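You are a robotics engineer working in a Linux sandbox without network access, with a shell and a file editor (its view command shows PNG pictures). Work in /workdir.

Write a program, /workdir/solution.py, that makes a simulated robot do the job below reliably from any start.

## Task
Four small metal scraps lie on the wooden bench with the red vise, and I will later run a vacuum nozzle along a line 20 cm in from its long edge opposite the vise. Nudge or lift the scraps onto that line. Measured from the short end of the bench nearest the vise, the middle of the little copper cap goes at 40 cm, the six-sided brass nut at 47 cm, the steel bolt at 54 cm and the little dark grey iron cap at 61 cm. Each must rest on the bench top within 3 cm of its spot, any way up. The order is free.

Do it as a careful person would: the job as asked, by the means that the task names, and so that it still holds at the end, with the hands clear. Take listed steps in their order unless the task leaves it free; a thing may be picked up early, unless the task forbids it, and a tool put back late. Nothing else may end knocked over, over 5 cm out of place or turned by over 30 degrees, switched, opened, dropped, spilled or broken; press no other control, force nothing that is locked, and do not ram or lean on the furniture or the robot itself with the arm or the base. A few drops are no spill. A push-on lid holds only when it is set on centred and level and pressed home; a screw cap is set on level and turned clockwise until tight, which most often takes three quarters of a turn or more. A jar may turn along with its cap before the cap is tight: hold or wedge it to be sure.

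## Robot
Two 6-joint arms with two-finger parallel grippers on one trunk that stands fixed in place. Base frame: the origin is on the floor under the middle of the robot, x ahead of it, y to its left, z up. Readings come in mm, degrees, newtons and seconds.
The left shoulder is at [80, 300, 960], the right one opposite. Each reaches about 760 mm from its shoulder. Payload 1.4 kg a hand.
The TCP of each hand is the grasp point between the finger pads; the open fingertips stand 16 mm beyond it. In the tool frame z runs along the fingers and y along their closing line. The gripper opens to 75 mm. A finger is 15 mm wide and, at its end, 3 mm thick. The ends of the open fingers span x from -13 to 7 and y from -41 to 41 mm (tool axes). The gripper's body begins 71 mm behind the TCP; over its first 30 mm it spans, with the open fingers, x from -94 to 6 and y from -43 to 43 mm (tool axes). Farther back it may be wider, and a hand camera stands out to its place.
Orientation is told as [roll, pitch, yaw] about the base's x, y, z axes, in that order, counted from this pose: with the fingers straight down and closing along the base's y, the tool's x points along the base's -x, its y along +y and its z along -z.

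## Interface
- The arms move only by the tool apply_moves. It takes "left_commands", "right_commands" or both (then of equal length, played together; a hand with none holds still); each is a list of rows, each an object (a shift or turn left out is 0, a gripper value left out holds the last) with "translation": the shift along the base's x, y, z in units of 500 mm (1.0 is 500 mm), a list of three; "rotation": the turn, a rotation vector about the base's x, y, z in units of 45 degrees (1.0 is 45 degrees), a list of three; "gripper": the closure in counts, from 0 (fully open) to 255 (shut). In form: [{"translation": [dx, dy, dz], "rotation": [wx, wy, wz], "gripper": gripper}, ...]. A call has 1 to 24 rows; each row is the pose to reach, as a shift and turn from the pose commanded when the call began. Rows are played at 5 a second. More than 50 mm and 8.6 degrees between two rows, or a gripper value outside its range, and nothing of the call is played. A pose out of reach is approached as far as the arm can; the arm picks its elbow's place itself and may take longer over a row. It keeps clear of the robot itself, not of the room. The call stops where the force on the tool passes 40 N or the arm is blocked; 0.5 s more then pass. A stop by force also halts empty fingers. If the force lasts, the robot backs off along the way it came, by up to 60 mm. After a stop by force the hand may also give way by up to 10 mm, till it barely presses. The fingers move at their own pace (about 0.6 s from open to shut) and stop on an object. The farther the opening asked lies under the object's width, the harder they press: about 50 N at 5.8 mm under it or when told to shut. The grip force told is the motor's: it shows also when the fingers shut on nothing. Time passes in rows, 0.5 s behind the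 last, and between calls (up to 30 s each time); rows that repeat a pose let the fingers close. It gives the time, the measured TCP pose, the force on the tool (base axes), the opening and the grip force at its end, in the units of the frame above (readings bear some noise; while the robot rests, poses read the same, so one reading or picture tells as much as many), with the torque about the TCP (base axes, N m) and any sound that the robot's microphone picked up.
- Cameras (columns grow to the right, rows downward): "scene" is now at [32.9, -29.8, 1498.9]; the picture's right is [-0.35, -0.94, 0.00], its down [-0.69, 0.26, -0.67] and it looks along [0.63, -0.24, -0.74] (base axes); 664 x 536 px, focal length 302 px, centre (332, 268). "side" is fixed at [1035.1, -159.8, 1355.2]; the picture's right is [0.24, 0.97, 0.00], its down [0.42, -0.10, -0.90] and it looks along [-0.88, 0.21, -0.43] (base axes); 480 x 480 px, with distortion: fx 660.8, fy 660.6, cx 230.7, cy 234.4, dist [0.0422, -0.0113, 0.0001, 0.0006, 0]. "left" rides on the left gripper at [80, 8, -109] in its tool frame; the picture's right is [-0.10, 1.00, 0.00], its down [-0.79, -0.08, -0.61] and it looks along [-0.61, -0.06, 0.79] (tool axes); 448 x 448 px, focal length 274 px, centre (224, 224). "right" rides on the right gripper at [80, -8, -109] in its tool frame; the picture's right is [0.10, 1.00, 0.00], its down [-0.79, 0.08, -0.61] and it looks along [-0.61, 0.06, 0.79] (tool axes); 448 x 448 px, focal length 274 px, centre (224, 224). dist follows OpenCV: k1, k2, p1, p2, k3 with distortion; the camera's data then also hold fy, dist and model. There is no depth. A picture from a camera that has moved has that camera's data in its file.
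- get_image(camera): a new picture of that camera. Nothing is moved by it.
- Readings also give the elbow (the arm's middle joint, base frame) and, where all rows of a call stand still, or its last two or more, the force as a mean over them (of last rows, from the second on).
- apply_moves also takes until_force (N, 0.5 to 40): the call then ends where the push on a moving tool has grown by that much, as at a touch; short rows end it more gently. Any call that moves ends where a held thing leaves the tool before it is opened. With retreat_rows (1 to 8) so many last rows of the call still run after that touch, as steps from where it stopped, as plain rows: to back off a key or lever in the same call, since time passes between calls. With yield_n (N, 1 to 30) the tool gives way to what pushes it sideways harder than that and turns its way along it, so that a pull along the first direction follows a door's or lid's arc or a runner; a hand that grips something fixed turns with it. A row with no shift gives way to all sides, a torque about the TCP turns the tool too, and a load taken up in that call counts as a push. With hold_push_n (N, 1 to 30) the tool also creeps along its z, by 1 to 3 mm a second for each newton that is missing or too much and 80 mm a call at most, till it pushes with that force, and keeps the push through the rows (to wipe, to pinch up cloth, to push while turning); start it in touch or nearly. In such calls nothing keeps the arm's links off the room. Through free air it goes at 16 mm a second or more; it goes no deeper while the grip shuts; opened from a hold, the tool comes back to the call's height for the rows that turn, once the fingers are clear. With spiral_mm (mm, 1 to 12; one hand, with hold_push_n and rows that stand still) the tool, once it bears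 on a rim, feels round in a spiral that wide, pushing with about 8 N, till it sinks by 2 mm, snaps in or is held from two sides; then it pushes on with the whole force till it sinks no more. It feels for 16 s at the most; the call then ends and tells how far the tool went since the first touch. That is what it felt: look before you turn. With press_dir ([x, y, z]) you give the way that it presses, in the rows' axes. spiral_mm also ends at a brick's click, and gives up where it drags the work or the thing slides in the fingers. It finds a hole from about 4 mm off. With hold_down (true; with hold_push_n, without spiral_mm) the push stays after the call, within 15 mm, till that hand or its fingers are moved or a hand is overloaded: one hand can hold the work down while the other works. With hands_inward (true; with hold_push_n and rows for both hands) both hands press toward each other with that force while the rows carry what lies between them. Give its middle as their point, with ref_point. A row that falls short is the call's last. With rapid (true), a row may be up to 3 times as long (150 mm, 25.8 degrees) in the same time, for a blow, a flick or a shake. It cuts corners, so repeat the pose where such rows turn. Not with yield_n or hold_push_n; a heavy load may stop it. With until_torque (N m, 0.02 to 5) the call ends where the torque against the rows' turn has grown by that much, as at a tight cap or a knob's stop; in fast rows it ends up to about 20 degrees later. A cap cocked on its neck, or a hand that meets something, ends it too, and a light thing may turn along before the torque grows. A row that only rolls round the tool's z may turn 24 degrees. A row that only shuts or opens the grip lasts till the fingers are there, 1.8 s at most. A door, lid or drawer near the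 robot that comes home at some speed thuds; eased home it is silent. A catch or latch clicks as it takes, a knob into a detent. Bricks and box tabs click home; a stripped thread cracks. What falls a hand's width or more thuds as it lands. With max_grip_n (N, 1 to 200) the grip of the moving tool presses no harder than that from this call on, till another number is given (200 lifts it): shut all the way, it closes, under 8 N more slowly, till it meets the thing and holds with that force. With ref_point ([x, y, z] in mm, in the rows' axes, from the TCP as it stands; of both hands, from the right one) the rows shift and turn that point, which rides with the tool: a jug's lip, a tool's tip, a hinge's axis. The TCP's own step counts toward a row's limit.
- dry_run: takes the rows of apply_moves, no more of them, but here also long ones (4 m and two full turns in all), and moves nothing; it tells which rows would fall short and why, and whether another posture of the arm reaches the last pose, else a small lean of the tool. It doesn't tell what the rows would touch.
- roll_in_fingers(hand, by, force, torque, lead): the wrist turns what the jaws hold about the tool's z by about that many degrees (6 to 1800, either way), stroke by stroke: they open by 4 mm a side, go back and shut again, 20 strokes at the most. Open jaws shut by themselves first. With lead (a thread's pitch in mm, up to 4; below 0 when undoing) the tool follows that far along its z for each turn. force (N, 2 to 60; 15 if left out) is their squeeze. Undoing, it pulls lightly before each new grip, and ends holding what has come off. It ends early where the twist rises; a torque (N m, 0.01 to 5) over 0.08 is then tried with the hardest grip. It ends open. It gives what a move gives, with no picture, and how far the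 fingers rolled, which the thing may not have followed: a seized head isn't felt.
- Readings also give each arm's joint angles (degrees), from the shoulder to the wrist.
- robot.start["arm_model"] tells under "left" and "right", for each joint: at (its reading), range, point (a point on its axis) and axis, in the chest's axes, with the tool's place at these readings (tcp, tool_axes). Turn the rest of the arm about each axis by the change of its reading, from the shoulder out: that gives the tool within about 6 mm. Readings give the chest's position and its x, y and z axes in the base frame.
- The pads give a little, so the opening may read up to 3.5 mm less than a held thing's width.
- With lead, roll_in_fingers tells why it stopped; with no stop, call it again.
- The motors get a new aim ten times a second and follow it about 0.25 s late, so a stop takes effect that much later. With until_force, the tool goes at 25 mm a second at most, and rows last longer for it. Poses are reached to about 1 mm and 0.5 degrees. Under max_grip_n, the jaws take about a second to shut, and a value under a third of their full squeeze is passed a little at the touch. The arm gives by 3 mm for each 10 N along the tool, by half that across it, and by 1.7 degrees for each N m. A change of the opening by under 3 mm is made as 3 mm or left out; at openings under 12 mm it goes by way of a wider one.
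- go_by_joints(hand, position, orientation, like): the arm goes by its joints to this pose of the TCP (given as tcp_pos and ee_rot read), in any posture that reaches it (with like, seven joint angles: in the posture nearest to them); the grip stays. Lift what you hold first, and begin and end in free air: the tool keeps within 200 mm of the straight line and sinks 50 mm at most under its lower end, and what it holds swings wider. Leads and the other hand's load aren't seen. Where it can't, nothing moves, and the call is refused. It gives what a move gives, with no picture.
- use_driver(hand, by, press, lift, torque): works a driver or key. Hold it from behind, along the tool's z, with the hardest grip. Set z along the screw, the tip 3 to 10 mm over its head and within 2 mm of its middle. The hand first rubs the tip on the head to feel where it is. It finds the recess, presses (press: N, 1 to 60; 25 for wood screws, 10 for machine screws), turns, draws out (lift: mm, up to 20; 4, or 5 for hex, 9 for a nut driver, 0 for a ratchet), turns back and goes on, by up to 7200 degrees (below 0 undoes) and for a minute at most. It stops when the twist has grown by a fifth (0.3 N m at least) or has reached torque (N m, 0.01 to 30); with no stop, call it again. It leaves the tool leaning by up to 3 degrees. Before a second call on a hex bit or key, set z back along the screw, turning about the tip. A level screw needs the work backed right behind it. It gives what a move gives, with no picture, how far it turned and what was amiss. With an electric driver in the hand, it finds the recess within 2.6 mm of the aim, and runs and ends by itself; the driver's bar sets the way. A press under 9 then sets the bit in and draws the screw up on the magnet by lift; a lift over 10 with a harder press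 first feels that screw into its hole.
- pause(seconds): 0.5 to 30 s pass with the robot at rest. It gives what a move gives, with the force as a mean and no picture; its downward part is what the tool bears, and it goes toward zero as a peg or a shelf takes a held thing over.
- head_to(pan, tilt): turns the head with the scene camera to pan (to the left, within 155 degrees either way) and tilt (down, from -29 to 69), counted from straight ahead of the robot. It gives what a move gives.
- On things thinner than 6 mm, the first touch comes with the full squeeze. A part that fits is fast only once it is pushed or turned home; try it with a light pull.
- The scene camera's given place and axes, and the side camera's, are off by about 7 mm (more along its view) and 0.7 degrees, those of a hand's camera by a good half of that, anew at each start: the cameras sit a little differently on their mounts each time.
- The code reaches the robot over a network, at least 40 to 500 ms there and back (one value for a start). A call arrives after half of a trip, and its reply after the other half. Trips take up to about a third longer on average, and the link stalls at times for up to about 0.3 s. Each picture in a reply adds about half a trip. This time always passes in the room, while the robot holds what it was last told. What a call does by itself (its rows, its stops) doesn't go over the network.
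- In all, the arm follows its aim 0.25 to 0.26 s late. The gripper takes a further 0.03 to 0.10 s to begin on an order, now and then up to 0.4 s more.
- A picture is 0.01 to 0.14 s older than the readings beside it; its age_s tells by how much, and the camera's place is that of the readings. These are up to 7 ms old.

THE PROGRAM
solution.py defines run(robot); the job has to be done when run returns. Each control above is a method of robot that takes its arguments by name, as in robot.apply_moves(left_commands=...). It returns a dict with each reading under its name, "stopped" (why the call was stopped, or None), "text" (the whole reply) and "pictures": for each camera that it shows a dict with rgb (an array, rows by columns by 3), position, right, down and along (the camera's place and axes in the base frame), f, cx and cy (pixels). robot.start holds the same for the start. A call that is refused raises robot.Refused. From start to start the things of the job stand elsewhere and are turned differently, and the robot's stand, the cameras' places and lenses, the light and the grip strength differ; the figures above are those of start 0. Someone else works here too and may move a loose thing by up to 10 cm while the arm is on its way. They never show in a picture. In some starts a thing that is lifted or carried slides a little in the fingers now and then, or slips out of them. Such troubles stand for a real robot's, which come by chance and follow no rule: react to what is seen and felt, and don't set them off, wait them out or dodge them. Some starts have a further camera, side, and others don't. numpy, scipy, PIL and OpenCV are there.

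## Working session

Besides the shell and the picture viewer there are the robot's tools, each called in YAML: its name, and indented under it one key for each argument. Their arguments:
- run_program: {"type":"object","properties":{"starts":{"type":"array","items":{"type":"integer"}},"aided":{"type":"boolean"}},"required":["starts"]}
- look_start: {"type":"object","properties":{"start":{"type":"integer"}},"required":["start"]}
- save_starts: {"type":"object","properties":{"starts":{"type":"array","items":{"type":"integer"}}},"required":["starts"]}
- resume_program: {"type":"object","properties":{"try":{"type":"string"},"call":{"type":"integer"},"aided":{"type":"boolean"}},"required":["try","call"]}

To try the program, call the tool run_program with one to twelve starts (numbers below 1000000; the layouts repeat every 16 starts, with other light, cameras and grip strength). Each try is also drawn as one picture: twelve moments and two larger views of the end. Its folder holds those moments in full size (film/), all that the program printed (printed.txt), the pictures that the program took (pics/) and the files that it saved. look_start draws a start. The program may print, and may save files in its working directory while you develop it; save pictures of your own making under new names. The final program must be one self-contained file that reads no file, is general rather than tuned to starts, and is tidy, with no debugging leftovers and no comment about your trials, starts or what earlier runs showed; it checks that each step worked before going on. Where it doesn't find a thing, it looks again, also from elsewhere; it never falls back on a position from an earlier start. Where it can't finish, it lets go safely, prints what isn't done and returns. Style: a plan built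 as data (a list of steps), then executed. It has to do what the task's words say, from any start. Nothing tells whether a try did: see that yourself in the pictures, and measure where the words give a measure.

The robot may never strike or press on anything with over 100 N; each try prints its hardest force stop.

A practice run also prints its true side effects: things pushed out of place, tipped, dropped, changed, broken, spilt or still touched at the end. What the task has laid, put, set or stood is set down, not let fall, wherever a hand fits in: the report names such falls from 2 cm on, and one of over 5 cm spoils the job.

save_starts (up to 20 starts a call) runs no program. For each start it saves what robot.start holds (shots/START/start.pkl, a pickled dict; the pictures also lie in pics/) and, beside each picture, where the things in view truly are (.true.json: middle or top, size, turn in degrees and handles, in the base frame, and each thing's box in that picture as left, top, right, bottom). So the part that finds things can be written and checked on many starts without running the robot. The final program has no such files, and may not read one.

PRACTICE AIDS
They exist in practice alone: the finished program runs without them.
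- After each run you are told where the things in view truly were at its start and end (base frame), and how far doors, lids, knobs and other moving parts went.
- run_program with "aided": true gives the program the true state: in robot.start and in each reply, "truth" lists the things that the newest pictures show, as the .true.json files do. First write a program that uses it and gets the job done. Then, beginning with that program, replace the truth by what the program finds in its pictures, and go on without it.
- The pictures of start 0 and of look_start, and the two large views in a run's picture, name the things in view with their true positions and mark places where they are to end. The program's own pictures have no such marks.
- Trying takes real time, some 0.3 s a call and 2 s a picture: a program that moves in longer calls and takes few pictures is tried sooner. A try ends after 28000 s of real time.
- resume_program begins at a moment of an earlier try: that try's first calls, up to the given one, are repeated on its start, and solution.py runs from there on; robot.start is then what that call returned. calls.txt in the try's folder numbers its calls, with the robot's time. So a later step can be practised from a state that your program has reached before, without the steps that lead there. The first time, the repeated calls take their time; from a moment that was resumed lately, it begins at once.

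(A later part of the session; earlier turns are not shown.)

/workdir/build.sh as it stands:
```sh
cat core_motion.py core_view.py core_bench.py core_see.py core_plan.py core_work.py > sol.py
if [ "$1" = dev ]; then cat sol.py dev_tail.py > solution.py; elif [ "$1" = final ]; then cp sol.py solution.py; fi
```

```bash
cd /workdir && cat core_work.py
```

```text
# ---------------------------------------------------------------- working

class Worker:
    """Looks at the bench and carries out the steps of a plan. A step that fails raises Setback."""

    def __init__(self, robot):
        self.robot = robot
        self.arms = [Arm(robot, name) for name in SIDES]
        self.bench = self.pattern = self.planner = None
        self.scraps, self.failed_picks = {}, []
        self.surveys = 0
        self.surveyed = None     # the views of the last survey: the head's, and a list for each hand
        self.busy_arm = None     # the arm that is down at the bench, if one is
        self.fresh = False       # whether no hand has gone down since the scraps were last looked for

    # Looking.

    def hand_view(self, arm):
        view = View(self.robot.get_image(camera=arm.name)["pictures"][arm.name], arm.told_pose, arm.opening)
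        view.mount, view.fix = arm.mount, arm.fix
        return view

    def tour(self, lookouts):
        """A view from the head, and for each hand its views from the lookouts."""
        pan, tilt, shift = VANTAGES[(self.surveys - 1) % len(VANTAGES)]
        self.robot.head_to(pan=pan, tilt=tilt)
        scene = View(self.robot.get_image(camera="scene")["pictures"]["scene"])
        by_hand = []
        for arm in self.arms:
            arm.set_opening(FULL_OPENING)
            by_hand.append([])
            for x, y, *rest in lookouts:
                arm.move(arm.station(x, y + shift, *rest))
                by_hand[-1].append(self.hand_view(arm))
            arm.park()
        return scene, by_hand

    def survey(self):
        """Look from a new set of places, and measure the cameras, the bench and what stands on it."""
        self.surveys += 1
        self.surveyed = None
        scene, by_hand = self.tour(LOOKOUTS)
        for arm, views in zip(self.arms, by_hand):
            arm.mount = find_mount(views)
            for view in views:
                view.mount = arm.mount
        rough_z = rough_bench_height(by_hand, self.arms[0].rest.pos[2] + np.arange(-150.0, 120.0, 10.0))
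        bench_z, hand_views = adjust_together(scene, sum(by_hand, []), rough_z)
        views = [scene] + hand_views
        self.bench, self.pattern = find_bench(views, bench_z), Pattern(views, bench_z)
        self.surveyed = scene, by_hand
        for arm, own in zip(self.arms, by_hand):
            arm.usual_fix = np.mean([view.fix for view in own], axis=0)
        self.take_stock(views)

    def glance(self):
        """Look again from some of the places of the last survey."""
        scene, by_hand = self.tour(LOOKOUTS[:2])
        scene.fix = self.surveyed[0].fix
        for views, earlier_views in zip(by_hand, self.surveyed[1]):
            for view, earlier in zip(views, earlier_views):
                view.fix = earlier.fix
        if self.pattern.place(scene):
            self.take_stock([scene] + [view for view in sum(by_hand, []) if self.pattern.place(view)])

    def take_stock(self, views):
        sights = [Sight(view, self.bench) for view in views]
        clutter = Clutter(sights, self.bench)
        self.planner = Planner(self.arms, self.bench, clutter, self.failed_picks)
        self.scraps, self.fresh = find_scraps(sights, self.bench, clutter), True

    def look_around(self):
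        """Find the scraps; where one is missing, look again from more and other places."""
        self.fresh = False
        if self.surveyed:
            self.glance()
        for _ in VANTAGES:
            if self.fresh and len(self.scraps) == len(SPOT_FROM_END):
                break
            self.survey()

    def find_hand(self, arm):
        """Take a picture and learn from it where the hand really is; tells whether that worked."""
        view = self.hand_view(arm)
        placed = self.pattern.place(view)
        arm.fix = view.fix
        return view, placed

    def look_closely(self, view, scrap):
        """Where exactly a scrap lies that is expected under the hand."""
        sight = Sight(view, self.bench)
        fit, found = fit_scrap(scrap, [sight], self.bench, 15.0, 1.5, np.arange(-20.0, 21.0, 5.0))
        if fit < LEAST_CLOSE_FIT:
            raise Setback(f"the {scrap.name} is no longer where it was")
        return found if scrap.name == BOLT else sharpen(found, sight, self.bench)

    # The steps.

    def raise_hands(self):
        for arm in self.arms:
            arm.move(Pose(arm.pose.pos + 150 * UP, attitude(0, 10)))
            arm.move(arm.parking)

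    def approach(self, pick):
        arm = pick.arm
        self.failed_picks.append(pick)
        cost, way = self.planner.travel(arm, arm.lobby, pick.pose(self.bench).backed(HOVER), self.scraps.values())
        if cost >= IMPOSSIBLE:
            raise Setback(f"the {arm.name} hand has no clear way down")
        arm.set_opening(pick.opening)
        arm.move(arm.lobby)
        self.busy_arm, self.fresh, arm.fix = arm, False, arm.usual_fix
        for pose in way:
            arm.move(pose)

    def aim(self, scrap, pick):
        """Close in until two pictures in a row agree on the scrap's place; gives the pose to take it."""
        arm = pick.arm
        view, placed = self.find_hand(arm)
        if not placed:
            raise Setback(f"the {arm.name} hand's picture doesn't fit the bench")
        scrap = self.look_closely(view, scrap)
        height = np.interp(pick.tilt, (35, 50), (LOW_HOVER, HOVER))  # a flat hand has its camera low
        for _ in range(3):
            arm.settle(replace(pick, xy=scrap.xy).pose(self.bench).backed(height), slack=6.0)
            earlier, scrap = scrap, self.look_closely(self.find_hand(arm)[0], scrap)
            if distance(earlier.xy, scrap.xy) < 6.0:
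                return replace(pick, xy=scrap.xy).pose(self.bench)
        raise Setback(f"the {scrap.name} doesn't lie still")

    def take(self, scrap, pick):
        arm, goal = pick.arm, self.aim(scrap, pick)
        if arm.lower(goal) > 6.0 or distance(arm.pose.pos[:2], goal.pos[:2]) > 6.0:
            raise Setback(f"the fingers didn't get down around the {scrap.name}")
        arm.set_opening(0.0)
        if not arm.holds or arm.opening > pick.opening - 6.0:
            raise Setback(f"the fingers didn't close on the {scrap.name}")
        self.failed_picks.pop()

    def carry(self, arm, way):
        """Stay low, so that a scrap that slips has hardly any way to fall."""
        start = arm.pose.raised(CARRY_HEIGHT)
        arm.move(start, speed=80.0)
        for goal in way:
            goal = goal.raised(CARRY_HEIGHT)
            for stop in start.way_to(goal, 70.0, 30.0):
                arm.move(stop, speed=80.0)
                if not arm.holds:
                    raise Setback("a scrap slipped out of the fingers")
                self.find_hand(arm)
            start = goal

    def set_down(self, place):
        arm = place.arm
        if arm.lower(place.pose(self.bench)) > 12.0:
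            raise Setback("something is in the way where a scrap is to be set down")
        arm.set_opening(place.opening)
        if arm.holds:
            raise Setback("the fingers didn't open")

    def withdraw(self, arm):
        clear = arm.pose.backed(max(self.bench.z + HOVER - arm.tip_z, 0.0))
        arm.settle(clear, slack=15.0)
        for pose in self.planner.travel(arm, clear, arm.lobby, [])[1]:
            arm.move(pose)
        self.busy_arm, arm.fix = None, np.zeros(6)
        arm.park()

    def check(self, expected):
        self.look_around()
        for name, scrap in expected.items():
            if name not in self.scraps or distance(self.scraps[name].xy, scrap.xy) > 10.0:
                raise Setback(f"the {name} doesn't lie where the plan has it")

    def let_go(self):
        """Set down what a hand holds, and park the hands."""
        arm = self.busy_arm
        if arm:
            if arm.holds:
                arm.lower(arm.pose.raised(self.bench.z - arm.tip_z))
                arm.set_opening(min(arm.opening + 16.0, FULL_OPENING))
            self.withdraw(arm)
        for arm in self.arms:
            arm.park()

    # Running the job.

    def attempt(self, steps):
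        """Carry out steps until one fails."""
        try:
            for name, *arguments in steps:
                getattr(self, name)(*arguments)
        except (Setback, self.robot.Refused) as trouble:
            print(f"Setback in the step '{name}': {trouble}.")

    def next_steps(self):
        """The plan from here on; it is empty when the job is done or nothing more can be done."""
        if not self.fresh:
            return [("let_go",), ("look_around",)]
        steps = self.planner.plan(self.scraps)
        if not steps and self.undone() and self.surveys <= len(VANTAGES):
            return [("survey",)]
        return steps

    def undone(self):
        """What is left of the job, in words."""
        if not self.fresh:
            return ["the scraps' places couldn't be checked"]
        misses = {name: distance(scrap.xy, self.bench.spot(name)) for name, scrap in self.scraps.items()}
        return [f"the {name} is {misses[name]:.0f} mm from its spot" if name in misses else f"the {name} wasn't found"
                for name in SPOT_FROM_END if misses.get(name, np.inf) > ALLOWED_MISS]


def run(robot):
    worker = Worker(robot)
    steps = [("raise_hands",)]
    for _ in range(MOST_PLANS):
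        worker.attempt(steps)
        steps = worker.next_steps()
        if not steps:
            break
    worker.attempt([("let_go",)])
    undone = worker.undone()
    print("Not done: " + "; ".join(undone) + "." if undone else "All four scraps lie on their spots.")
```

```bash
cd /workdir && sh build.sh dev && python -c "import ast;ast.parse(open('solution.py').read())" && grep -n -B8 -A3 "no longer" runs/009_start19/log.txt | cut -c1-220 | head -60; ls runs
```

```text
73-STEP withdraw  t=294
74-  fits {'copper': (0.72, 0.05), 'brass ': (0.5, 0), 'steel ': (0.45, 0.01), 'iron c': (0.9, 0)}
75-  stock 5 z 901.5 [ 352.  -497.1] {'iron c': (array([394. , 209.9]), 185), 'copper': (array([ 361. , -180.6]), 208), 'brass ': (array([480. , -48.1]), 75), 'steel ': (array([503.5,   4.9]), 62)}
76-Setback-test askew 75 tilt 35 opening 51.6 miss [1.5 2. ] yaw rel -72
77-STEP approach [('left', array([503.5,   4.9]), -87, 40.0, 74.0, 1.8)] t=332
78-STEP take steel bolt t=345
79-    fix [ 0.8  5.6 -2.3  2.   3.1  1.5] True 271 tip h 61.5
80-    last fit 0.00
81:Setback in the step 'take': the steel bolt is no longer where it was.
82-STEP let_go  t=345
83-STEP withdraw  t=345
84-  fits {'copper': (0.69, 0.05), 'brass ': (0.47, 0), 'steel ': (0.49, 0), 'iron c': (0.9, 0)}
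002_start0
003_start0
004_start0
005_start1
005_start10
006_start0
006_start110
006_start127
006_start19
006_start37
006_start55
006_start75
006_start93
007_start0
007_start127
008_start1
008_start10
008_start110
008_start127
008_start37
008_start75
009_start0
009_start19
009_start37
```

run_program:
  starts: [10,127,31,27,19,42]

```text
start 10: the program ran to its end; ended at 320 s after 189 calls; force stops 0; side effects: none; picture: runs/010_start10/film.png
truly, at the start (base frame, mm): copper end cap middle [613.0, -110.0, 908.0], turned 77.0 degrees; island bench top top [925.0, 500.0, 900.0], turned 90.0 degrees; flare nut middle [573.0, 36.0, 909.0], turned 141.0 degrees; ten millimeter bolt middle [664.0, 180.0, 908.0], turned 120.0 degrees; iron end cap middle [683.0, 256.0, 908.0], turned 74.0 degrees; oil measuring jug middle [635.0, -252.0, 965.0], turned 130.0 degrees; greasy sprocket middle [700.0, 350.0, 910.0], turned 90.0 degrees; greasy pulley middle [750.0, 510.0, 916.0], turned 90.0 degrees
truly, at the end (base frame, mm): copper end cap middle [648.0, -45.0, 908.0], turned 91.0 degrees; island bench top top [925.0, 500.0, 900.0], turned 90.0 degrees; flare nut middle [664.0, 17.0, 909.0], turned 149.0 degrees; ten millimeter bolt middle [651.0, 94.0, 908.0], turned 168.0 degrees; iron end cap middle [654.0, 159.0, 908.0], turned 44.0 degrees
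truly, parts that move: idler arm bearing slides from 0 (shut) to 10 (open) mm: 0 at the start, 0 to 0 on the way, 0 at the end; squares drawer slides from 0 (shut) to 265 (open) mm: 0 at the start, 0 to 0 on the way, 0 at the end; v blocks drawer slides from 0 (shut) to 265 (open) mm: 0 at the start, 0 to 0 on the way, 0 at the end
Setback in the step 'withdraw': the left hand fell short of its way.
All four scraps lie on their spots.

start 127: the program ran to its end; ended at 343 s after 180 calls; force stops 0; side effects: none; picture: runs/010_start127/film.png
truly, at the start (base frame, mm): copper end cap middle [585.0, -16.0, 908.0], turned 94.0 degrees; island bench top top [925.0, 500.0, 900.0], turned 90.0 degrees; flare nut middle [486.0, 45.0, 909.0], turned -60.0 degrees; ten millimeter bolt middle [643.0, 169.0, 908.0], turned 120.0 degrees; iron end cap middle [498.0, 312.0, 908.0], turned -42.0 degrees; oil measuring jug middle [635.0, -252.0, 965.0], turned 130.0 degrees; greasy sprocket middle [700.0, 350.0, 910.0], turned 90.0 degrees; greasy pulley middle [750.0, 510.0, 916.0], turned 90.0 degrees
truly, at the end (base frame, mm): copper end cap middle [653.0, -43.0, 908.0], turned 92.0 degrees; island bench top top [925.0, 500.0, 900.0], turned 90.0 degrees; flare nut middle [649.0, 29.0, 909.0], turned -61.0 degrees; ten millimeter bolt middle [653.0, 95.0, 908.0], turned 167.0 degrees; iron end cap middle [650.0, 171.0, 908.0], turned -57.0 degrees
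truly, parts that move: idler arm bearing slides from 0 (shut) to 10 (open) mm: 0 at the start, 0 to 0 on the way, 0 at the end; v blocks drawer slides from 0 (shut) to 265 (open) mm: 0 at the start, 0 to 0 on the way, 0 at the end; squares drawer slides from 0 (shut) to 265 (open) mm: 0 at the start, 0 to 0 on the way, 0 at the end
All four scraps lie on their spots.

start 31: the program ran to its end; ended at 357 s after 196 calls; force stops 0; side effects: none; picture: runs/010_start31/film.png
truly, at the start (base frame, mm): copper end cap middle [585.0, -16.0, 908.0], turned 94.0 degrees; island bench top top [925.0, 500.0, 900.0], turned 90.0 degrees; flare nut middle [486.0, 45.0, 909.0], turned -60.0 degrees; ten millimeter bolt middle [643.0, 169.0, 908.0], turned 120.0 degrees; iron end cap middle [498.0, 312.0, 908.0], turned -42.0 degrees; oil measuring jug middle [635.0, -252.0, 965.0], turned 130.0 degrees; greasy sprocket middle [700.0, 350.0, 910.0], turned 90.0 degrees; greasy pulley middle [750.0, 510.0, 916.0], turned 90.0 degrees
truly, at the end (base frame, mm): copper end cap middle [651.0, -47.0, 908.0], turned 94.0 degrees; island bench top top [925.0, 500.0, 900.0], turned 90.0 degrees; flare nut middle [650.0, 23.0, 909.0], turned -59.0 degrees; ten millimeter bolt middle [648.0, 92.0, 908.0], turned 159.0 degrees; iron end cap middle [652.0, 160.0, 908.0], turned -57.0 degrees
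truly, parts that move: idler arm bearing slides from 0 (shut) to 10 (open) mm: 0 at the start, 0 to 0 on the way, 0 at the end; v blocks drawer slides from 0 (shut) to 265 (open) mm: 0 at the start, 0 to 0 on the way, 0 at the end; squares drawer slides from 0 (shut) to 265 (open) mm: 0 at the start, 0 to 0 on the way, 0 at the end
All four scraps lie on their spots.

start 27: the program ran to its end; ended at 300 s after 181 calls; force stops 0; side effects: none; picture: runs/010_start27/film.png
truly, at the start (base frame, mm): copper end cap middle [490.0, -225.0, 908.0], turned -25.0 degrees; island bench top top [825.0, 400.0, 900.0], turned 90.0 degrees; flare nut middle [390.0, -84.0, 909.0], turned 96.0 degrees; ten millimeter bolt middle [409.0, 82.0, 908.0], turned 120.0 degrees; iron end cap middle [370.0, 168.0, 908.0], turned -16.0 degrees; oil measuring jug middle [535.0, -352.0, 965.0], turned 130.0 degrees; greasy sprocket middle [600.0, 250.0, 910.0], turned 90.0 degrees; greasy pulley middle [650.0, 410.0, 916.0], turned 90.0 degrees; rusty hand wheel middle [610.0, 610.0, 920.0], turned 90.0 degrees
truly, at the end (base frame, mm): copper end cap middle [553.0, -144.0, 908.0], turned -24.0 degrees; island bench top top [825.0, 400.0, 900.0], turned 90.0 degrees; flare nut middle [551.0, -76.0, 909.0], turned 90.0 degrees; ten millimeter bolt middle [553.0, -6.0, 908.0], turned 151.0 degrees; iron end cap middle [549.0, 63.0, 908.0], turned -16.0 degrees; oil measuring jug middle [535.0, -352.0, 965.0], turned 130.0 degrees
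truly, parts that move: squares drawer slides from 0 (shut) to 265 (open) mm: 0 at the start, 0 to 0 on the way, 0 at the end; idler arm bearing slides from 0 (shut) to 10 (open) mm: 0 at the start, 0 to 0 on the way, 0 at the end; v blocks drawer slides from 0 (shut) to 265 (open) mm: 0 at the start, 0 to 0 on the way, 0 at the end
All four scraps lie on their spots.

start 19: the program ran to its end; ended at 413 s after 205 calls; force stops 0; side effects: none; picture: runs/010_start19/film.png
truly, at the start (base frame, mm): copper end cap middle [362.0, -180.0, 908.0], turned 133.0 degrees; island bench top top [825.0, 450.0, 900.0], turned 90.0 degrees; flare nut middle [479.0, -48.0, 909.0], turned -125.0 degrees; ten millimeter bolt middle [479.0, 69.0, 908.0], turned 120.0 degrees; iron end cap middle [393.0, 210.0, 908.0], turned -18.0 degrees; oil measuring jug middle [535.0, -302.0, 965.0], turned 130.0 degrees; greasy sprocket middle [600.0, 300.0, 910.0], turned 90.0 degrees; greasy pulley middle [650.0, 460.0, 916.0], turned 90.0 degrees
truly, at the end (base frame, mm): copper end cap middle [551.0, -96.0, 908.0], turned 134.0 degrees; island bench top top [825.0, 450.0, 900.0], turned 90.0 degrees; flare nut middle [551.0, -26.0, 909.0], turned -127.0 degrees; ten millimeter bolt middle [551.0, 41.0, 908.0], turned 150.0 degrees; iron end cap middle [552.0, 113.0, 908.0], turned -17.0 degrees; oil measuring jug middle [535.0, -302.0, 965.0], turned 130.0 degrees; greasy sprocket middle [600.0, 300.0, 910.0], turned 90.0 degrees
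truly, parts that move: idler arm bearing slides from 0 (shut) to 10 (open) mm: 0 at the start, 0 to 0 on the way, 0 at the end; v blocks drawer slides from 0 (shut) to 265 (open) mm: 0 at the start, 0 to 0 on the way, 0 at the end; squares drawer slides from 0 (shut) to 265 (open) mm: 0 at the start, 0 to 0 on the way, 0 at the end
All four scraps lie on their spots.

start 42: the program ran to its end; ended at 345 s after 212 calls; force stops 0; side effects: none; picture: runs/010_start42/film.png
truly, at the start (base frame, mm): copper end cap middle [613.0, -110.0, 908.0], turned 77.0 degrees; island bench top top [925.0, 500.0, 900.0], turned 90.0 degrees; flare nut middle [573.0, 36.0, 909.0], turned 141.0 degrees; ten millimeter bolt middle [664.0, 180.0, 908.0], turned 120.0 degrees; iron end cap middle [683.0, 256.0, 908.0], turned 74.0 degrees; oil measuring jug middle [635.0, -252.0, 965.0], turned 130.0 degrees; greasy sprocket middle [700.0, 350.0, 910.0], turned 90.0 degrees; greasy pulley middle [750.0, 510.0, 916.0], turned 90.0 degrees
truly, at the end (base frame, mm): copper end cap middle [650.0, -44.0, 908.0], turned 93.0 degrees; island bench top top [925.0, 500.0, 900.0], turned 90.0 degrees; flare nut middle [652.0, 24.0, 909.0], turned 163.0 degrees; ten millimeter bolt middle [651.0, 92.0, 908.0], turned 166.0 degrees; iron end cap middle [653.0, 161.0, 908.0], turned 53.0 degrees
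truly, parts that move: idler arm bearing slides from 0 (shut) to 10 (open) mm: 0 at the start, 0 to 0 on the way, 0 at the end; squares drawer slides from 0 (shut) to 265 (open) mm: 0 at the start, 0 to 0 on the way, 0 at the end; v blocks drawer slides from 0 (shut) to 265 (open) mm: 0 at the start, 0 to 0 on the way, 0 at the end
Setback in the step 'take': the iron cap is no longer where it was.
All four scraps lie on their spots.
```

```bash
cd /workdir && cut -c1-230 runs/010_start10/log.txt
```

```text
STEP raise_hands  t=0
STEP let_go  t=8
  fits {'copper': (0.63, 0), 'brass ': (0.76, 0), 'steel ': (0.47, 0.03), 'iron c': (0.54, 0)}
  stock 9 z 894.3 [ 454.  -446.4] {'brass ': (array([577.5,  35.6]), 77), 'copper': (array([ 617. , -109.4]), 73), 'iron c': (array([686.5, 256.1]), 98), 'steel ': (array([665.5, 179.6]), 87)}
  mounts [array([-0.9, -4.6,  1.4]), array([ 3.9,  0.7, -1.4])]
STEP approach [('right', array([ 617. , -109.4]), 15, 49.0, 46.0, 1.9)] t=43
    opening 46.0 45.3 0.0 [-2.6  1.  -1.4]
STEP take copper cap t=66
    fix [-2.2  1.6  0.3  2.5 -1.2  0.4] True 327 tip h 59.6
    close copper cap [ 616.5 -109.9] 0 moved [-0.5 -0.5] fit 0.98
    fix [-2.1  1.2  0.3  2.5 -1.2  0.4] True 422 tip h 56.1
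    close copper cap [ 616.5 -109.9] 0 moved [0. 0.] fit 0.97
      r cmd [ 11.4   4.3 -30.1] tip [ 609.4 -112.9   29.4] F [-0.8  0.3  1.3] w 45.3 0.1  
      r cmd [ 11.8   4.3 -29.4] tip [ 621.9 -109.4    1. ] F [-4.4 -2.4  1.1] w 45.3 0.0  
    lowered 1.0 xy err [ 0.7 -0.9]
    opening 0.0 19.6 14.5 [-3.   0.2  0.2]
STEP carry  t=74
    fix [-1.6 -2.3 -0.   2.4 -1.1  0.1] True 80 tip h 21.4
    fix [-1.5 -0.8 -1.8  2.2 -0.7 -0.1] True 98 tip h 18.1
STEP set_down [('right', array([654. , -46.4]), 30, 49.0, 46.0, 6.0)] t=78
      r cmd [ -2.2  -2.1 -18. ] tip [661.5 -38.9   1.3] F [-6.9 -2.8  1.1] w 19.6 15.0  
      r cmd [-3.  -4.9 -1.1] tip [659.7 -41.8   1.2] F [-9.9 -2.3 -1.8] w 19.6 14.9  
    lowered 1.1 xy err [1.4 2. ]
    opening 46.0 45.5 0.1 [-1.5  0.3  1.2]
STEP withdraw  t=83
STEP check  t=92
  fits {'copper': (0.57, 0), 'brass ': (0.65, 0), 'steel ': (0.46, 0.06), 'iron c': (0.54, 0)}
  stock 5 z 894.3 [ 454.  -446.4] {'brass ': (array([577.5,  35.6]), 77), 'copper': (array([652. , -44.4]), 3), 'iron c': (array([685.5, 255.6]), 97), 'steel ': (array([666. , 179.6]), 87)}
STEP approach [('left', array([577.5,  35.6]), -30, 49.0, 46.0, 1.9)] t=117
    opening 46.0 45.5 0.0 [ 0.1 -1.2  0.2]
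STEP take brass nut t=130
    fix [-3.9 -2.6  5.2 -1.2 -3.1 -1.6] True 361 tip h 58.5
    close brass nut [577.5  36.1] 0 moved [0.  0.5] fit 0.86
    fix [-3.6 -2.3  5.5 -1.2 -3.1 -1.6] True 345 tip h 57.8
    close brass nut [577.5  36.1] 0 moved [0. 0.] fit 0.87
      l cmd [ 10.6  -6.2 -31.7] tip [571.6  41.6  30.2] F [-3.   2.1  0.3] w 45.5 0.0  
      l cmd [ 10.   -7.9 -30.2] tip [581.9  34.7   1. ] F [-5.1  2.3  0.5] w 45.5 0.2  
    lowered 1.0 xy err [0.3 1. ]
    opening 0.0 20.2 14.3 [-3.6  2.2  0.5]
STEP carry  t=138
    fix [-4.2 -1.6  5.1 -1.5 -3.  -2.2] True 43 tip h 21.1
      l cmd [37.5 -4.2 -7. ] tip [654.   21.2  16.4] F [-3.4  1.3 -0.5] w 20.2 14.8  OUT OF REACH
    fix [-4.2 -1.6  5.1 -1.5 -3.  -2.2] False 0 tip h 16.4
STEP set_down [('left', array([654. ,  23.6]), -30, 49.0, 46.0, 7.9)] t=142
      l cmd [  4.2   0.1 -16.4] tip [661.6  20.1  10.1] F [ 3.2 -1.4  1.1] w 20.2 14.9  
      l cmd [-3.1  0.9 -9.9] tip [663.7  19.4   7.9] F [-5.3  2.   3.4] w 20.2 14.2  
      l cmd [-5.2  1.6 -7.7] tip [665.1  18.4   9.6] F [ 5.  -2.6  3.7] w 20.2 14.3  
      l cmd [-6.4  2.5 -9.3] tip [663.7  19.5   8.4] F [-7.8  2.9  3.4] w 20.2 14.9  
    lowered 8.2 xy err [ 5.1 -1.6]
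    opening 46.0 46.2 0.0 [-0.2  0.3  3.6]
STEP withdraw  t=150
    last fit 0.87
Setback in the step 'withdraw': the left hand fell short of its way.
STEP let_go  t=151
STEP withdraw  t=151
  fits {'copper': (0.57, 0), 'brass ': (0.52, 0), 'steel ': (0.45, 0.06), 'iron c': (0.53, 0)}
  stock 5 z 894.3 [ 454.  -446.4] {'copper': (array([652. , -44.4]), 3), 'iron c': (array([686.5, 256.6]), 99), 'brass ': (array([667.5,  17.6]), 15), 'steel ': (array([665. , 180.1]), 87)}
STEP approach [('left', array([665. , 180.1]), -42, 49.0, 46.0, 6.0)] t=183
    opening 46.0 45.1 0.1 [-0.3 -2.  -1.9]
STEP take steel bolt t=198
    fix [-1.2  1.3  4.2 -0.3 -3.6 -1.5] True 205 tip h 64.4
    close steel bolt [666.5 178.6] 123 moved [ 1.5 -1.5] fit 0.88
    fix [ 3.   0.9  0.9 -0.4 -3.3 -1.5] True 259 tip h 55.0
    close steel bolt [666.5 178.6] 123 moved [0. 0.] fit 0.88
      l cmd [  2.5  -9.3 -29. ] tip [662.3 185.5  25. ] F [10.   0.   2.7] w 45.1 0.1  
      l cmd [  7.7 -10.2 -25. ] tip [670.  173.4   1.8] F [8.2 0.2 2.4] w 45.1 0.1  
    lowered 1.8 xy err [-0. -2.]
    opening 0.0 8.3 28.7 [-2.7  0.2  0.8]
STEP carry  t=207
    fix [-4.3  2.7  4.8 -0.5 -3.1 -1.5] True 37 tip h 6.1
    fix [-2.1 -0.3  3.7 -1.4 -2.9 -2.5] True 126 tip h 34.2
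STEP set_down [('left', array([654. ,  93.6]), -15, 49.0, 46.0, 3.9)] t=210
      l cmd [ -5.4   3.9 -33.9] tip [662.6  91.9   1.9] F [10.5 -3.4  3.4] w 8.3 28.9  
      l cmd [-3.7  0.4 -1.8] tip [662.1  91.9   1.7] F [ 7.8 -2.   3.4] w 8.3 29.2  
      l cmd [-3.2  0.4 -1.6] tip [659.7  92.3   2.2] F [ 2.9 -1.2  2.5] w 8.3 29.3  
    lowered 2.2 xy err [ 0.9 -0.2]
    opening 46.0 46.2 0.1 [ 1.  -0.5  1.1]
STEP withdraw  t=216
STEP check  t=225
  fits {'copper': (0.57, 0), 'brass ': (0.57, 0), 'steel ': (0.36, 0.05), 'iron c': (0.55, 0)}
  stock 5 z 894.3 [ 454.  -446.4] {'brass ': (array([668. ,  17.6]), 15), 'copper': (array([652. , -44.4]), 3), 'iron c': (array([685.5, 255.6]), 97), 'steel ': (array([655. ,  94.6]), 1)}
STEP approach [('left', array([686.5, 256.6]), 15, 49.0, 46.0, 6.5)] t=250
    opening 46.0 46.7 0.0 [-0.9 -0.3 -1. ]
STEP take iron cap t=263
    fix [-3.  -3.   4.3 -0.6 -2.9 -1.7] True 199 tip h 65.4
    close iron cap [685.5 255.6] 0 moved [-1. -1.] fit 0.99
    fix [-2.1 -3.1  2.6 -0.7 -3.  -2. ] True 201 tip h 53.0
    close iron cap [685.  255.6] 0 moved [-0.5  0. ] fit 0.99
      l cmd [ 11.    3.5 -27. ] tip [679.1 254.8  26.9] F [-6.1  0.7 -0.7] w 46.7 0.2  
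      l cmd [ 10.4   2.2 -26.9] tip [693.7 257.4   7.2] F [-1.  -0.6  1.6] w 46.7 0.1  
      l cmd [-3.8 -0.4 -7.1] tip [692.2 257.4   1. ] F [ 3.6 -0.7  3.1] w 46.7 0.0  
      l cmd [-2.5 -0.4 -1. ] tip [692.7 256.9   0.7] F [ 7.3 -2.2  3.7] w 46.5 0.0  
      l cmd [-2.9 -0.1 -0.6] tip [692.7 256.9   0.5] F [-1.8 -0.5  1. ] w 46.7 0.0  
      l cmd [-2.9 -0.  -0.4] tip [689.9 256.8   0.8] F [ 0.  -0.3  1.2] w 46.7 0.2  
    lowered 0.8 xy err [ 0.2 -0.1]
    opening 0.0 20.7 13.7 [-4.5  0.8  0. ]
STEP carry  t=275
    fix [-4.9  0.6  4.4 -0.9 -2.1 -1.7] True 35 tip h 1.9
    fix [-3.8  2.2  5.6 -0.5 -3.6 -1.2] True 44 tip h 14.4
STEP set_down [('left', array([654. , 163.6]), -15, 49.0, 46.0, 1.9)] t=279
      l cmd [ -1.9  -2.3 -14.2] tip [660.2 161.4  13. ] F [3.4 0.2 1.4] w 20.7 14.0  
      l cmd [ -1.2   0.9 -12.8] tip [657.6 160.6   4.2] F [-11.6   2.7  -1.3] w 20.7 13.8  
      l cmd [ 1.1  1.7 -4.1] tip [658.  162.1   2.3] F [-2.7  0.7  1. ] w 20.7 13.8  
      l cmd [ 0.7  0.2 -2.3] tip [659.  161.9   2.1] F [-7.2  1.5  1. ] w 20.7 14.3  
    lowered 2.0 xy err [ 0.3 -0.4]
    opening 46.0 45.5 0.0 [-5.7  1.  -0.4]
STEP withdraw  t=286
STEP check  t=295
  fits {'copper': (0.58, 0), 'brass ': (0.58, 0), 'steel ': (0.34, 0.06), 'iron c': (0.64, 0)}
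  stock 5 z 894.3 [ 454.  -446.4] {'iron c': (array([655.5, 159.6]), 4), 'brass ': (array([667.5,  17.6]), 15), 'copper': (array([651.5, -44.4]), 3), 'steel ': (array([655.5,  95.6]), 3)}
STEP let_go  t=320
All four scraps lie on their spots.
```

View /workdir/runs/010_start10/film.png

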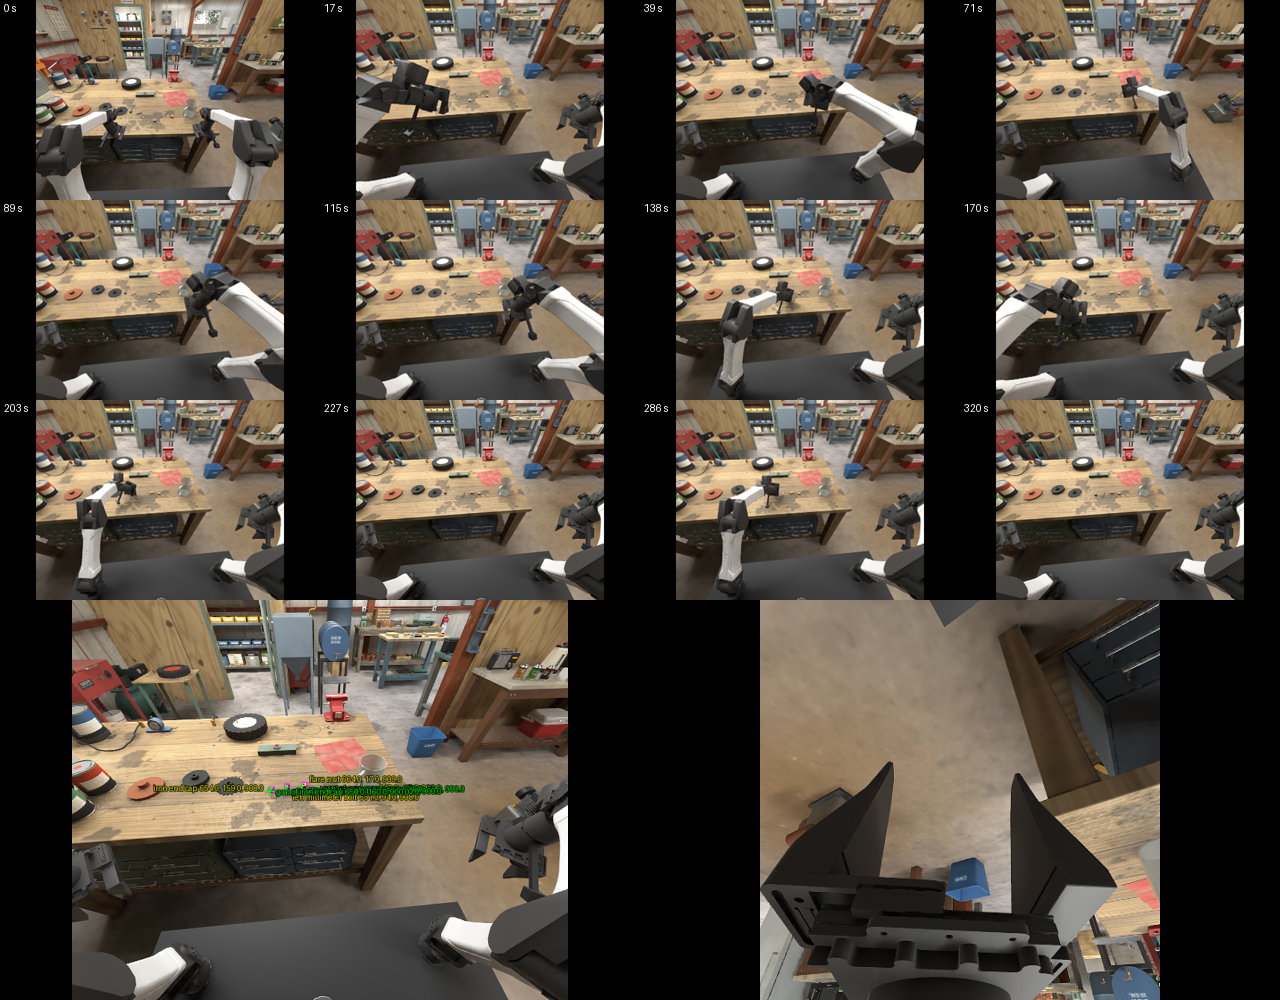

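```bash
cd /workdir && ls runs/010_start10 && sed -n 1,3p runs/010_start10/calls.txt | cut -c1-400; awk '{print}' runs/010_start10/calls.txt | cut -c1-330 | sed -n 76,96p
```

```text
calls.txt
film
film.png
log.txt
pics
printed.txt
solution.py
unplaced1.pkl
1 1.8 s apply_moves
2 4.1 s apply_moves
3 5.9 s apply_moves
76 139.1 s apply_moves
77 140.4 s apply_moves
78 140.5 s get_image
79 142.1 s apply_moves
80 142.2 s get_image
81 144.4 s apply_moves
82 145.7 s apply_moves
83 146.8 s apply_moves
84 148.0 s apply_moves
85 149.7 s apply_moves
86 151.2 s apply_moves
87 152.6 s apply_moves
88 155.9 s apply_moves
89 156.8 s apply_moves
90 159.2 s apply_moves
91 160.4 s head_to
92 160.5 s get_image
93 162.3 s apply_moves
94 164.6 s apply_moves
95 164.8 s get_image
96 167.7 s apply_moves
```

```bash
cd /workdir && for s in 127 31 27 19 42; do echo == $s; grep -E "STEP (approach|set_down)|lowered|False|REACH|Setback|fits|opening 0" runs/010_start$s/log.txt | cut -c1-190; done
```

```text
== 127
  fits {'copper': (0.69, 0), 'brass ': (0.74, 0), 'steel ': (0.54, 0), 'iron c': (0.73, 0)}
STEP approach [('left', array([638.7, 162.6]), -54, 45.0, 46.0, 1.8)] t=48
    lowered 0.8 xy err [1.8 0.3]
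    opening 0.0 8.1 31.1 [-6.4  0.8 -0.4]
STEP set_down [('left', array([650.7,  93.5]), -15, 45.0, 46.0, 1.1)] t=87
    lowered 0.3 xy err [-1.  -1.9]
  fits {'copper': (0.58, 0), 'brass ': (0.68, 0), 'steel ': (0.42, 0.04), 'iron c': (0.75, 0.09)}
STEP approach [('left', array([498.1, 304.6]), 0, 40.0, 46.0, 0.8)] t=131
    lowered 1.0 xy err [0.3 0.4]
    opening 0.0 21.2 13.9 [ 0.3 -0.1  2.4]
STEP set_down [('left', array([651.1, 163.5]), -15, 40.0, 46.0, 0.8)] t=162
    lowered 1.6 xy err [-1.2  0.4]
  fits {'copper': (0.56, 0), 'brass ': (0.67, 0), 'steel ': (0.43, 0.04), 'iron c': (0.67, 0.14)}
STEP approach [('left', array([485.8,  40.7]), -30, 49.0, 46.0, 1.9)] t=203
    lowered 0.1 xy err [-1.7  1.3]
    opening 0.0 23.2 11.1 [-1.6  1.2  0.5]
STEP set_down [('left', array([650.2,  23.5]), -30, 49.0, 46.0, 1.9)] t=232
    lowered 1.2 xy err [-0.4  0. ]
  fits {'copper': (0.54, 0), 'brass ': (0.56, 0), 'steel ': (0.43, 0.03), 'iron c': (0.67, 0.08)}
STEP approach [('right', array([583.4, -20. ]), 30, 49.0, 46.0, 1.9)] t=272
    lowered 0.2 xy err [ 0.8 -0.1]
    opening 0.0 19.4 14.5 [-1.8 -0.8  1.8]
STEP set_down [('right', array([649.7, -46.5]), 30, 49.0, 46.0, 6.0)] t=300
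    lowered -0.3 xy err [2.2 0.2]
  fits {'copper': (0.55, 0), 'brass ': (0.56, 0), 'steel ': (0.43, 0.04), 'iron c': (0.66, 0.07)}
== 31
  fits {'copper': (0.65, 0), 'brass ': (0.68, 0), 'steel ': (0.44, 0), 'iron c': (0.72, 0)}
STEP approach [('left', array([640.8, 167.7]), -54, 45.0, 46.0, 1.8)] t=48
    lowered 1.9 xy err [0.2 1. ]
    opening 0.0 16.5 15.9 [-7.5  1.9  0.4]
STEP set_down [('left', array([651.4,  91.4]), -15, 45.0, 46.0, 1.1)] t=90
    lowered 1.6 xy err [ 1.6 -1.2]
  fits {'copper': (0.53, 0), 'brass ': (0.61, 0), 'steel ': (0.4, 0.03), 'iron c': (0.74, 0)}
STEP approach [('left', array([496.8, 311.3]), 0, 40.0, 46.0, 0.8)] t=132
    lowered 2.2 xy err [-1.   0.5]
    opening 0.0 21.1 12.7 [-2.1  0.6  2.6]
STEP set_down [('left', array([650.9, 161.4]), -15, 40.0, 46.0, 0.8)] t=164
    lowered 2.1 xy err [ 1.  -0.8]
  fits {'copper': (0.55, 0), 'brass ': (0.59, 0), 'steel ': (0.41, 0.01), 'iron c': (0.62, 0.01)}
STEP approach [('left', array([487.2,  43.2]), -30, 49.0, 46.0, 1.9)] t=211
    lowered 1.6 xy err [0.5 0.5]
    opening 0.0 22.8 15.8 [-3.3  1.6  0.8]
STEP set_down [('left', array([651.9,  21.4]), -30, 49.0, 46.0, 1.9)] t=243
    lowered 2.0 xy err [ 0.2 -0.2]
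  fits {'copper': (0.52, 0), 'brass ': (0.41, 0), 'steel ': (0.41, 0.03), 'iron c': (0.64, 0.05)}
STEP approach [('right', array([586.1, -17.1]), 30, 49.0, 46.0, 1.9)] t=285
    lowered 1.3 xy err [ 2. -0.]
    opening 0.0 19.5 16.0 [1.1 0.6 1.2]
STEP set_down [('right', array([652.3, -48.6]), 30, 49.0, 46.0, 6.0)] t=316
    lowered 0.0 xy err [ 2.1 -1.3]
  fits {'copper': (0.53, 0), 'brass ': (0.52, 0), 'steel ': (0.41, 0.02), 'iron c': (0.62, 0)}
== 27
  fits {'copper': (0.71, 0), 'brass ': (0.7, 0), 'steel ': (0.58, 0), 'iron c': (0.87, 0)}
STEP approach [('right', array([ 489.3, -225.5]), 15, 30.0, 46.0, 0.4)] t=41
    lowered 2.1 xy err [ 0.4 -1.3]
    opening 0.0 19.6 14.8 [0.7 0.6 2.8]
STEP set_down [('right', array([ 551.2, -146.8]), 15, 30.0, 46.0, 0.3)] t=79
    lowered 1.8 xy err [1.3 0.5]
  fits {'copper': (0.65, 0), 'brass ': (0.63, 0), 'steel ': (0.53, 0), 'iron c': (0.91, 0)}
STEP approach [('left', array([372.4, 167.1]), -30, 30.0, 46.0, 0.4)] t=117
    lowered 0.9 xy err [0.8 0.3]
    opening 0.0 21.1 12.5 [0.9 0.3 1.8]
STEP set_down [('left', array([552.3,  63.1]), -30, 30.0, 46.0, 0.3)] t=143
    lowered 1.1 xy err [-0.6 -0.9]
  fits {'copper': (0.62, 0), 'brass ': (0.71, 0), 'steel ': (0.51, 0), 'iron c': (0.73, 0)}
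STEP approach [('right', array([389.1, -85. ]), 30, 35.0, 46.0, 0.6)] t=177
    lowered 2.1 xy err [ 0.4 -0.6]
    opening 0.0 20.2 12.1 [-2.3 -1.1  2.2]
STEP set_down [('right', array([551.6, -76.8]), 30, 35.0, 46.0, 0.6)] t=202
    lowered 1.3 xy err [1.1 0.4]
  fits {'copper': (0.67, 0), 'brass ': (0.78, 0), 'steel ': (0.52, 0), 'iron c': (0.74, 0)}
STEP approach [('left', array([406.4,  80.4]), -60, 35.0, 46.0, 1.1)] t=238
    lowered 0.4 xy err [-0.4 -0.4]
    opening 0.0 8.2 33.7 [-1.8  1.9  0.7]
STEP set_down [('left', array([552. ,  -6.8]), -30, 35.0, 46.0, 0.5)] t=266
    lowered 0.3 xy err [ 1.7 -0.9]
  fits {'copper': (0.63, 0), 'brass ': (0.77, 0), 'steel ': (0.53, 0), 'iron c': (0.74, 0)}
== 19
  fits {'copper': (0.72, 0), 'brass ': (0.77, 0), 'steel ': (0.6, 0.04), 'iron c': (0.84, 0.07)}
STEP approach [('left', array([392.9, 209.4]), -15, 25.0, 46.0, 0.0)] t=51
    lowered 1.5 xy err [0.5 0.4]
    opening 0.0 20.6 14.4 [1.2 0.2 1.9]
STEP set_down [('left', array([551.4, 113.2]), -15, 25.0, 46.0, 0.1)] t=97
    lowered 1.6 xy err [ 0.6 -0.2]
  fits {'copper': (0, 0.21), 'brass ': (0.58, 0), 'steel ': (0.54, 0.45), 'iron c': (0.7, 0.54)}
  fits {'copper': (0.73, 0.01), 'brass ': (0.6, 0), 'steel ': (0.61, 0), 'iron c': (0.77, 0)}
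STEP approach [('right', array([479.3, -48.2]), 30, 35.0, 46.0, 0.5)] t=184
    lowered 1.3 xy err [0.  0.4]
    opening 0.0 23.0 11.1 [-1.1 -1.2  1.5]
STEP set_down [('right', array([552.1, -26.8]), 30, 35.0, 46.0, 0.5)] t=217
    lowered 1.9 xy err [0.7 0.7]
  fits {'copper': (0.71, 0.06), 'brass ': (0.66, 0), 'steel ': (0.52, 0), 'iron c': (0.72, 0)}
STEP approach [('left', array([477.7,  67.3]), -57, 30.0, 46.0, 0.8)] t=260
    lowered 2.1 xy err [0.6 0.2]
    opening 0.0 8.2 38.2 [-2.1  1.4  2.2]
STEP set_down [('left', array([551.8,  43.2]), -30, 30.0, 46.0, 0.3)] t=290
    lowered 1.7 xy err [ 0.8 -0.7]
  fits {'copper': (0.69, 0.04), 'brass ': (0.7, 0), 'steel ': (0.52, 0), 'iron c': (0.7, 0)}
STEP approach [('right', array([ 361.4, -179.8]), 15, 30.0, 46.0, 0.4)] t=338
    lowered 1.2 xy err [-0.6  1.3]
    opening 0.0 19.2 16.5 [1.4 1.8 4.7]
STEP set_down [('right', array([552.5, -96.8]), 15, 30.0, 46.0, 0.4)] t=368
    lowered 1.2 xy err [0.7 0.6]
  fits {'copper': (0.65, 0.05), 'brass ': (0.69, 0), 'steel ': (0.53, 0.01), 'iron c': (0.71, 0)}
== 42
  fits {'copper': (0.63, 0), 'brass ': (0.74, 0), 'steel ': (0.51, 0.02), 'iron c': (0.48, 0)}
STEP approach [('right', array([ 618.2, -107.4]), 15, 49.0, 46.0, 1.9)] t=40
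    lowered 0.9 xy err [1.2 0.6]
    opening 0.0 19.8 8.5 [-4.2 -1.2 -0.2]
STEP set_down [('right', array([656.3, -43.6]), 30, 49.0, 46.0, 6.0)] t=74
    lowered 0.4 xy err [1.7 1.2]
  fits {'copper': (0.54, 0), 'brass ': (0.64, 0), 'steel ': (0.48, 0.02), 'iron c': (0.5, 0)}
STEP approach [('left', array([665.8, 182.6]), -39, 49.0, 46.0, 6.0)] t=111
    lowered 1.6 xy err [-0.8 -0.2]
    opening 0.0 8.1 32.0 [-6.3  0.5  0.2]
STEP set_down [('left', array([655.3,  96.4]), -15, 49.0, 46.0, 3.9)] t=137
    lowered 2.0 xy err [ 0.6 -0.1]
  fits {'copper': (0.56, 0), 'brass ': (0.61, 0), 'steel ': (0.39, 0.02), 'iron c': (0.49, 0)}
STEP approach [('left', array([686.7, 259.6]), 0, 49.0, 34.0, 7.0)] t=178
Setback in the step 'take': the iron cap is no longer where it was.
  fits {'copper': (0.56, 0), 'brass ': (0.62, 0), 'steel ': (0.39, 0.02), 'iron c': (0.63, 0)}
STEP approach [('left', array([602.2, 259.1]), 0, 49.0, 46.0, 1.9)] t=221
    lowered 0.9 xy err [-1.1  0.3]
    opening 0.0 20.9 10.3 [-4.8  0.7  0.7]
STEP set_down [('left', array([654.8, 166.4]), -15, 49.0, 46.0, 1.9)] t=248
    lowered 1.8 xy err [ 0.6 -1.3]
  fits {'copper': (0.52, 0), 'brass ': (0.63, 0), 'steel ': (0.39, 0.03), 'iron c': (0.59, 0.15)}
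STEP approach [('left', array([579.2,  38.9]), -30, 53.0, 46.0, 4.0)] t=282
    lowered 1.3 xy err [1.8 1.5]
    opening 0.0 20.5 11.7 [-3.5  2.9  0.4]
    fix [-4.   0.6  6.4 -1.1 -3.6 -1.3] False 0 tip h 25.3
    fix [-4.   0.6  6.4 -1.1 -3.6 -1.3] False 0 tip h 14.7
STEP set_down [('left', array([655.8,  26.4]), -15, 53.0, 46.0, 8.2)] t=306
    lowered 5.6 xy err [-0.1 -0.2]
  fits {'copper': (0.54, 0), 'brass ': (0.57, 0), 'steel ': (0.39, 0.02), 'iron c': (0.59, 0.13)}
```

```bash
cd /workdir && cat > solution.py <<'E'
import numpy as np
def run(robot):
    print(robot.start['text'][:1500])
    for i in range(8):
        r=robot.apply_moves(left_commands=[{"translation":[-4/500,2/500,10/500]}])
        print(r['left_tcp_pos'], r['left_ee_rot'], r['left_contact_force'], r['left_joint angles'], r['stopped'], r['text'][:200].replace('\n',' | '))
E
```

```text
(no output)
```

resume_program:
  try: "010_start10"
  call: 84

```text
start 10: the program ran to its end; ended at 155 s after 8 calls; force stops 0; side effects: flare nut is still touched; picture: runs/011_start10/film.png
truly, at the start (base frame, mm): copper end cap middle [613.0, -110.0, 908.0], turned 77.0 degrees; island bench top top [925.0, 500.0, 900.0], turned 90.0 degrees; flare nut middle [573.0, 36.0, 909.0], turned 141.0 degrees; ten millimeter bolt middle [664.0, 180.0, 908.0], turned 120.0 degrees; iron end cap middle [683.0, 256.0, 908.0], turned 74.0 degrees; oil measuring jug middle [635.0, -252.0, 965.0], turned 130.0 degrees; greasy sprocket middle [700.0, 350.0, 910.0], turned 90.0 degrees; greasy pulley middle [750.0, 510.0, 916.0], turned 90.0 degrees
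truly, at the end (base frame, mm): copper end cap middle [648.0, -45.0, 908.0], turned 91.0 degrees; island bench top top [925.0, 500.0, 900.0], turned 90.0 degrees; flare nut middle [607.0, 45.0, 942.0], turned 150.0 degrees; ten millimeter bolt middle [664.0, 180.0, 908.0], turned 120.0 degrees; iron end cap middle [683.0, 256.0, 908.0], turned 74.0 degrees; oil measuring jug middle [635.0, -252.0, 965.0], turned 130.0 degrees; greasy sprocket middle [700.0, 350.0, 910.0], turned 90.0 degrees; idler arm middle [950.0, 150.0, 915.0], turned 90.0 degrees; shop rag middle [899.0, -199.0, 901.0], its own corners [[1063.0, -296.0, 901.0], [999.0, -44.0, 901.0], [743.0, -105.0, 901.0], [807.0, -357.0, 901.0]], 100% lying open
truly, parts that move: idler arm bearing slides from 0 (shut) to 10 (open) mm: 0 at the start, 0 to 0 on the way, 0 at the end; squares drawer slides from 0 (shut) to 265 (open) mm: 0 at the start, 0 to 0 on the way, 0 at the end
0.0, 21.0, 42.2, 87.2, -2.6] None time_s: 148.9 | left_tcp_pos: [659.2, 25.4, 913.5] | left_ee_rot: [-0.1, -47.2, -27.8] | left_contact_force: [1.0, -1.2, 2.3] | left_moment: [0.02, 0.04, -0.06] | left_width: 20.2 | left_grip_force: 14.6 | left_joi
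[651.4, 28.8, 913.7] [-0.3, -45.6, -27.7] [8.5, -4.0, 2.3] [24.1, 66.8, 0.0, 25.6, 42.0, 87.2, -2.5] None time_s: 149.8 | left_tcp_pos: [651.4, 28.8, 913.7] | left_ee_rot: [-0.3, -45.6, -27.7] | left_contact_force: [8.5, -4.0, 2.3] | left_moment: [-0.1, -0.1, -0.07] | left_width: 20.2 | left_grip_force: 14.6 | left_joi
[640.6, 33.0, 913.8] [-0.4, -43.4, -27.6] [11.1, -5.5, 2.1] [24.1, 64.1, 0.0, 29.7, 42.8, 87.1, -2.5] None time_s: 150.6 | left_tcp_pos: [640.6, 33.0, 913.8] | left_ee_rot: [-0.4, -43.4, -27.6] | left_contact_force: [11.1, -5.5, 2.1] | left_moment: [-0.06, -0.08, -0.05] | left_width: 20.2 | left_grip_force: 14.4 | left_
[632.0, 38.4, 913.6] [-0.6, -41.7, -27.4] [11.7, -5.0, 0.9] [24.0, 62.1, 0.0, 32.8, 43.5, 87.1, -2.6] None time_s: 151.6 | left_tcp_pos: [632.0, 38.4, 913.6] | left_ee_rot: [-0.6, -41.7, -27.4] | left_contact_force: [11.7, -5.0, 0.9] | left_moment: [-0.11, -0.09, -0.05] | left_width: 20.2 | left_grip_force: 14.3 | left_
[621.4, 43.6, 914.6] [-0.5, -39.3, -27.3] [13.5, -5.7, 1.6] [24.0, 60.5, 0.0, 34.4, 45.8, 87.4, -2.6] None time_s: 152.4 | left_tcp_pos: [621.4, 43.6, 914.6] | left_ee_rot: [-0.5, -39.3, -27.3] | left_contact_force: [13.5, -5.7, 1.6] | left_moment: [-0.05, 0.06, -0.04] | left_width: 20.2 | left_grip_force: 14.5 | left_j
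[617.0, 46.4, 921.5] [-0.6, -38.7, -27.3] [-5.5, 2.0, -3.7] [23.9, 59.6, 0.0, 34.5, 47.3, 87.3, -2.6] None time_s: 153.3 | left_tcp_pos: [617.0, 46.4, 921.5] | left_ee_rot: [-0.6, -38.7, -27.3] | left_contact_force: [-5.5, 2.0, -3.7] | left_moment: [-0.07, -0.09, 0.01] | left_width: 20.2 | left_grip_force: 14.6 | left_j
[614.5, 47.3, 936.5] [-0.5, -39.6, -27.3] [9.1, -5.0, 1.5] [24.0, 57.7, 0.0, 34.9, 47.9, 87.4, -2.6] None time_s: 154.1 | left_tcp_pos: [614.5, 47.3, 936.5] | left_ee_rot: [-0.5, -39.6, -27.3] | left_contact_force: [9.1, -5.0, 1.5] | left_moment: [-0.09, -0.05, -0.04] | left_width: 20.2 | left_grip_force: 14.9 | left_j
[609.2, 49.3, 943.9] [-0.4, -39.3, -27.4] [7.2, -4.2, 1.4] [24.0, 55.9, 0.0, 36.5, 48.3, 87.5, -2.6] None time_s: 155.0 | left_tcp_pos: [609.2, 49.3, 943.9] | left_ee_rot: [-0.4, -39.3, -27.4] | left_contact_force: [7.2, -4.2, 1.4] | left_moment: [-0.02, 0.02, -0.06] | left_width: 20.2 | left_grip_force: 15.0 | left_jo
```

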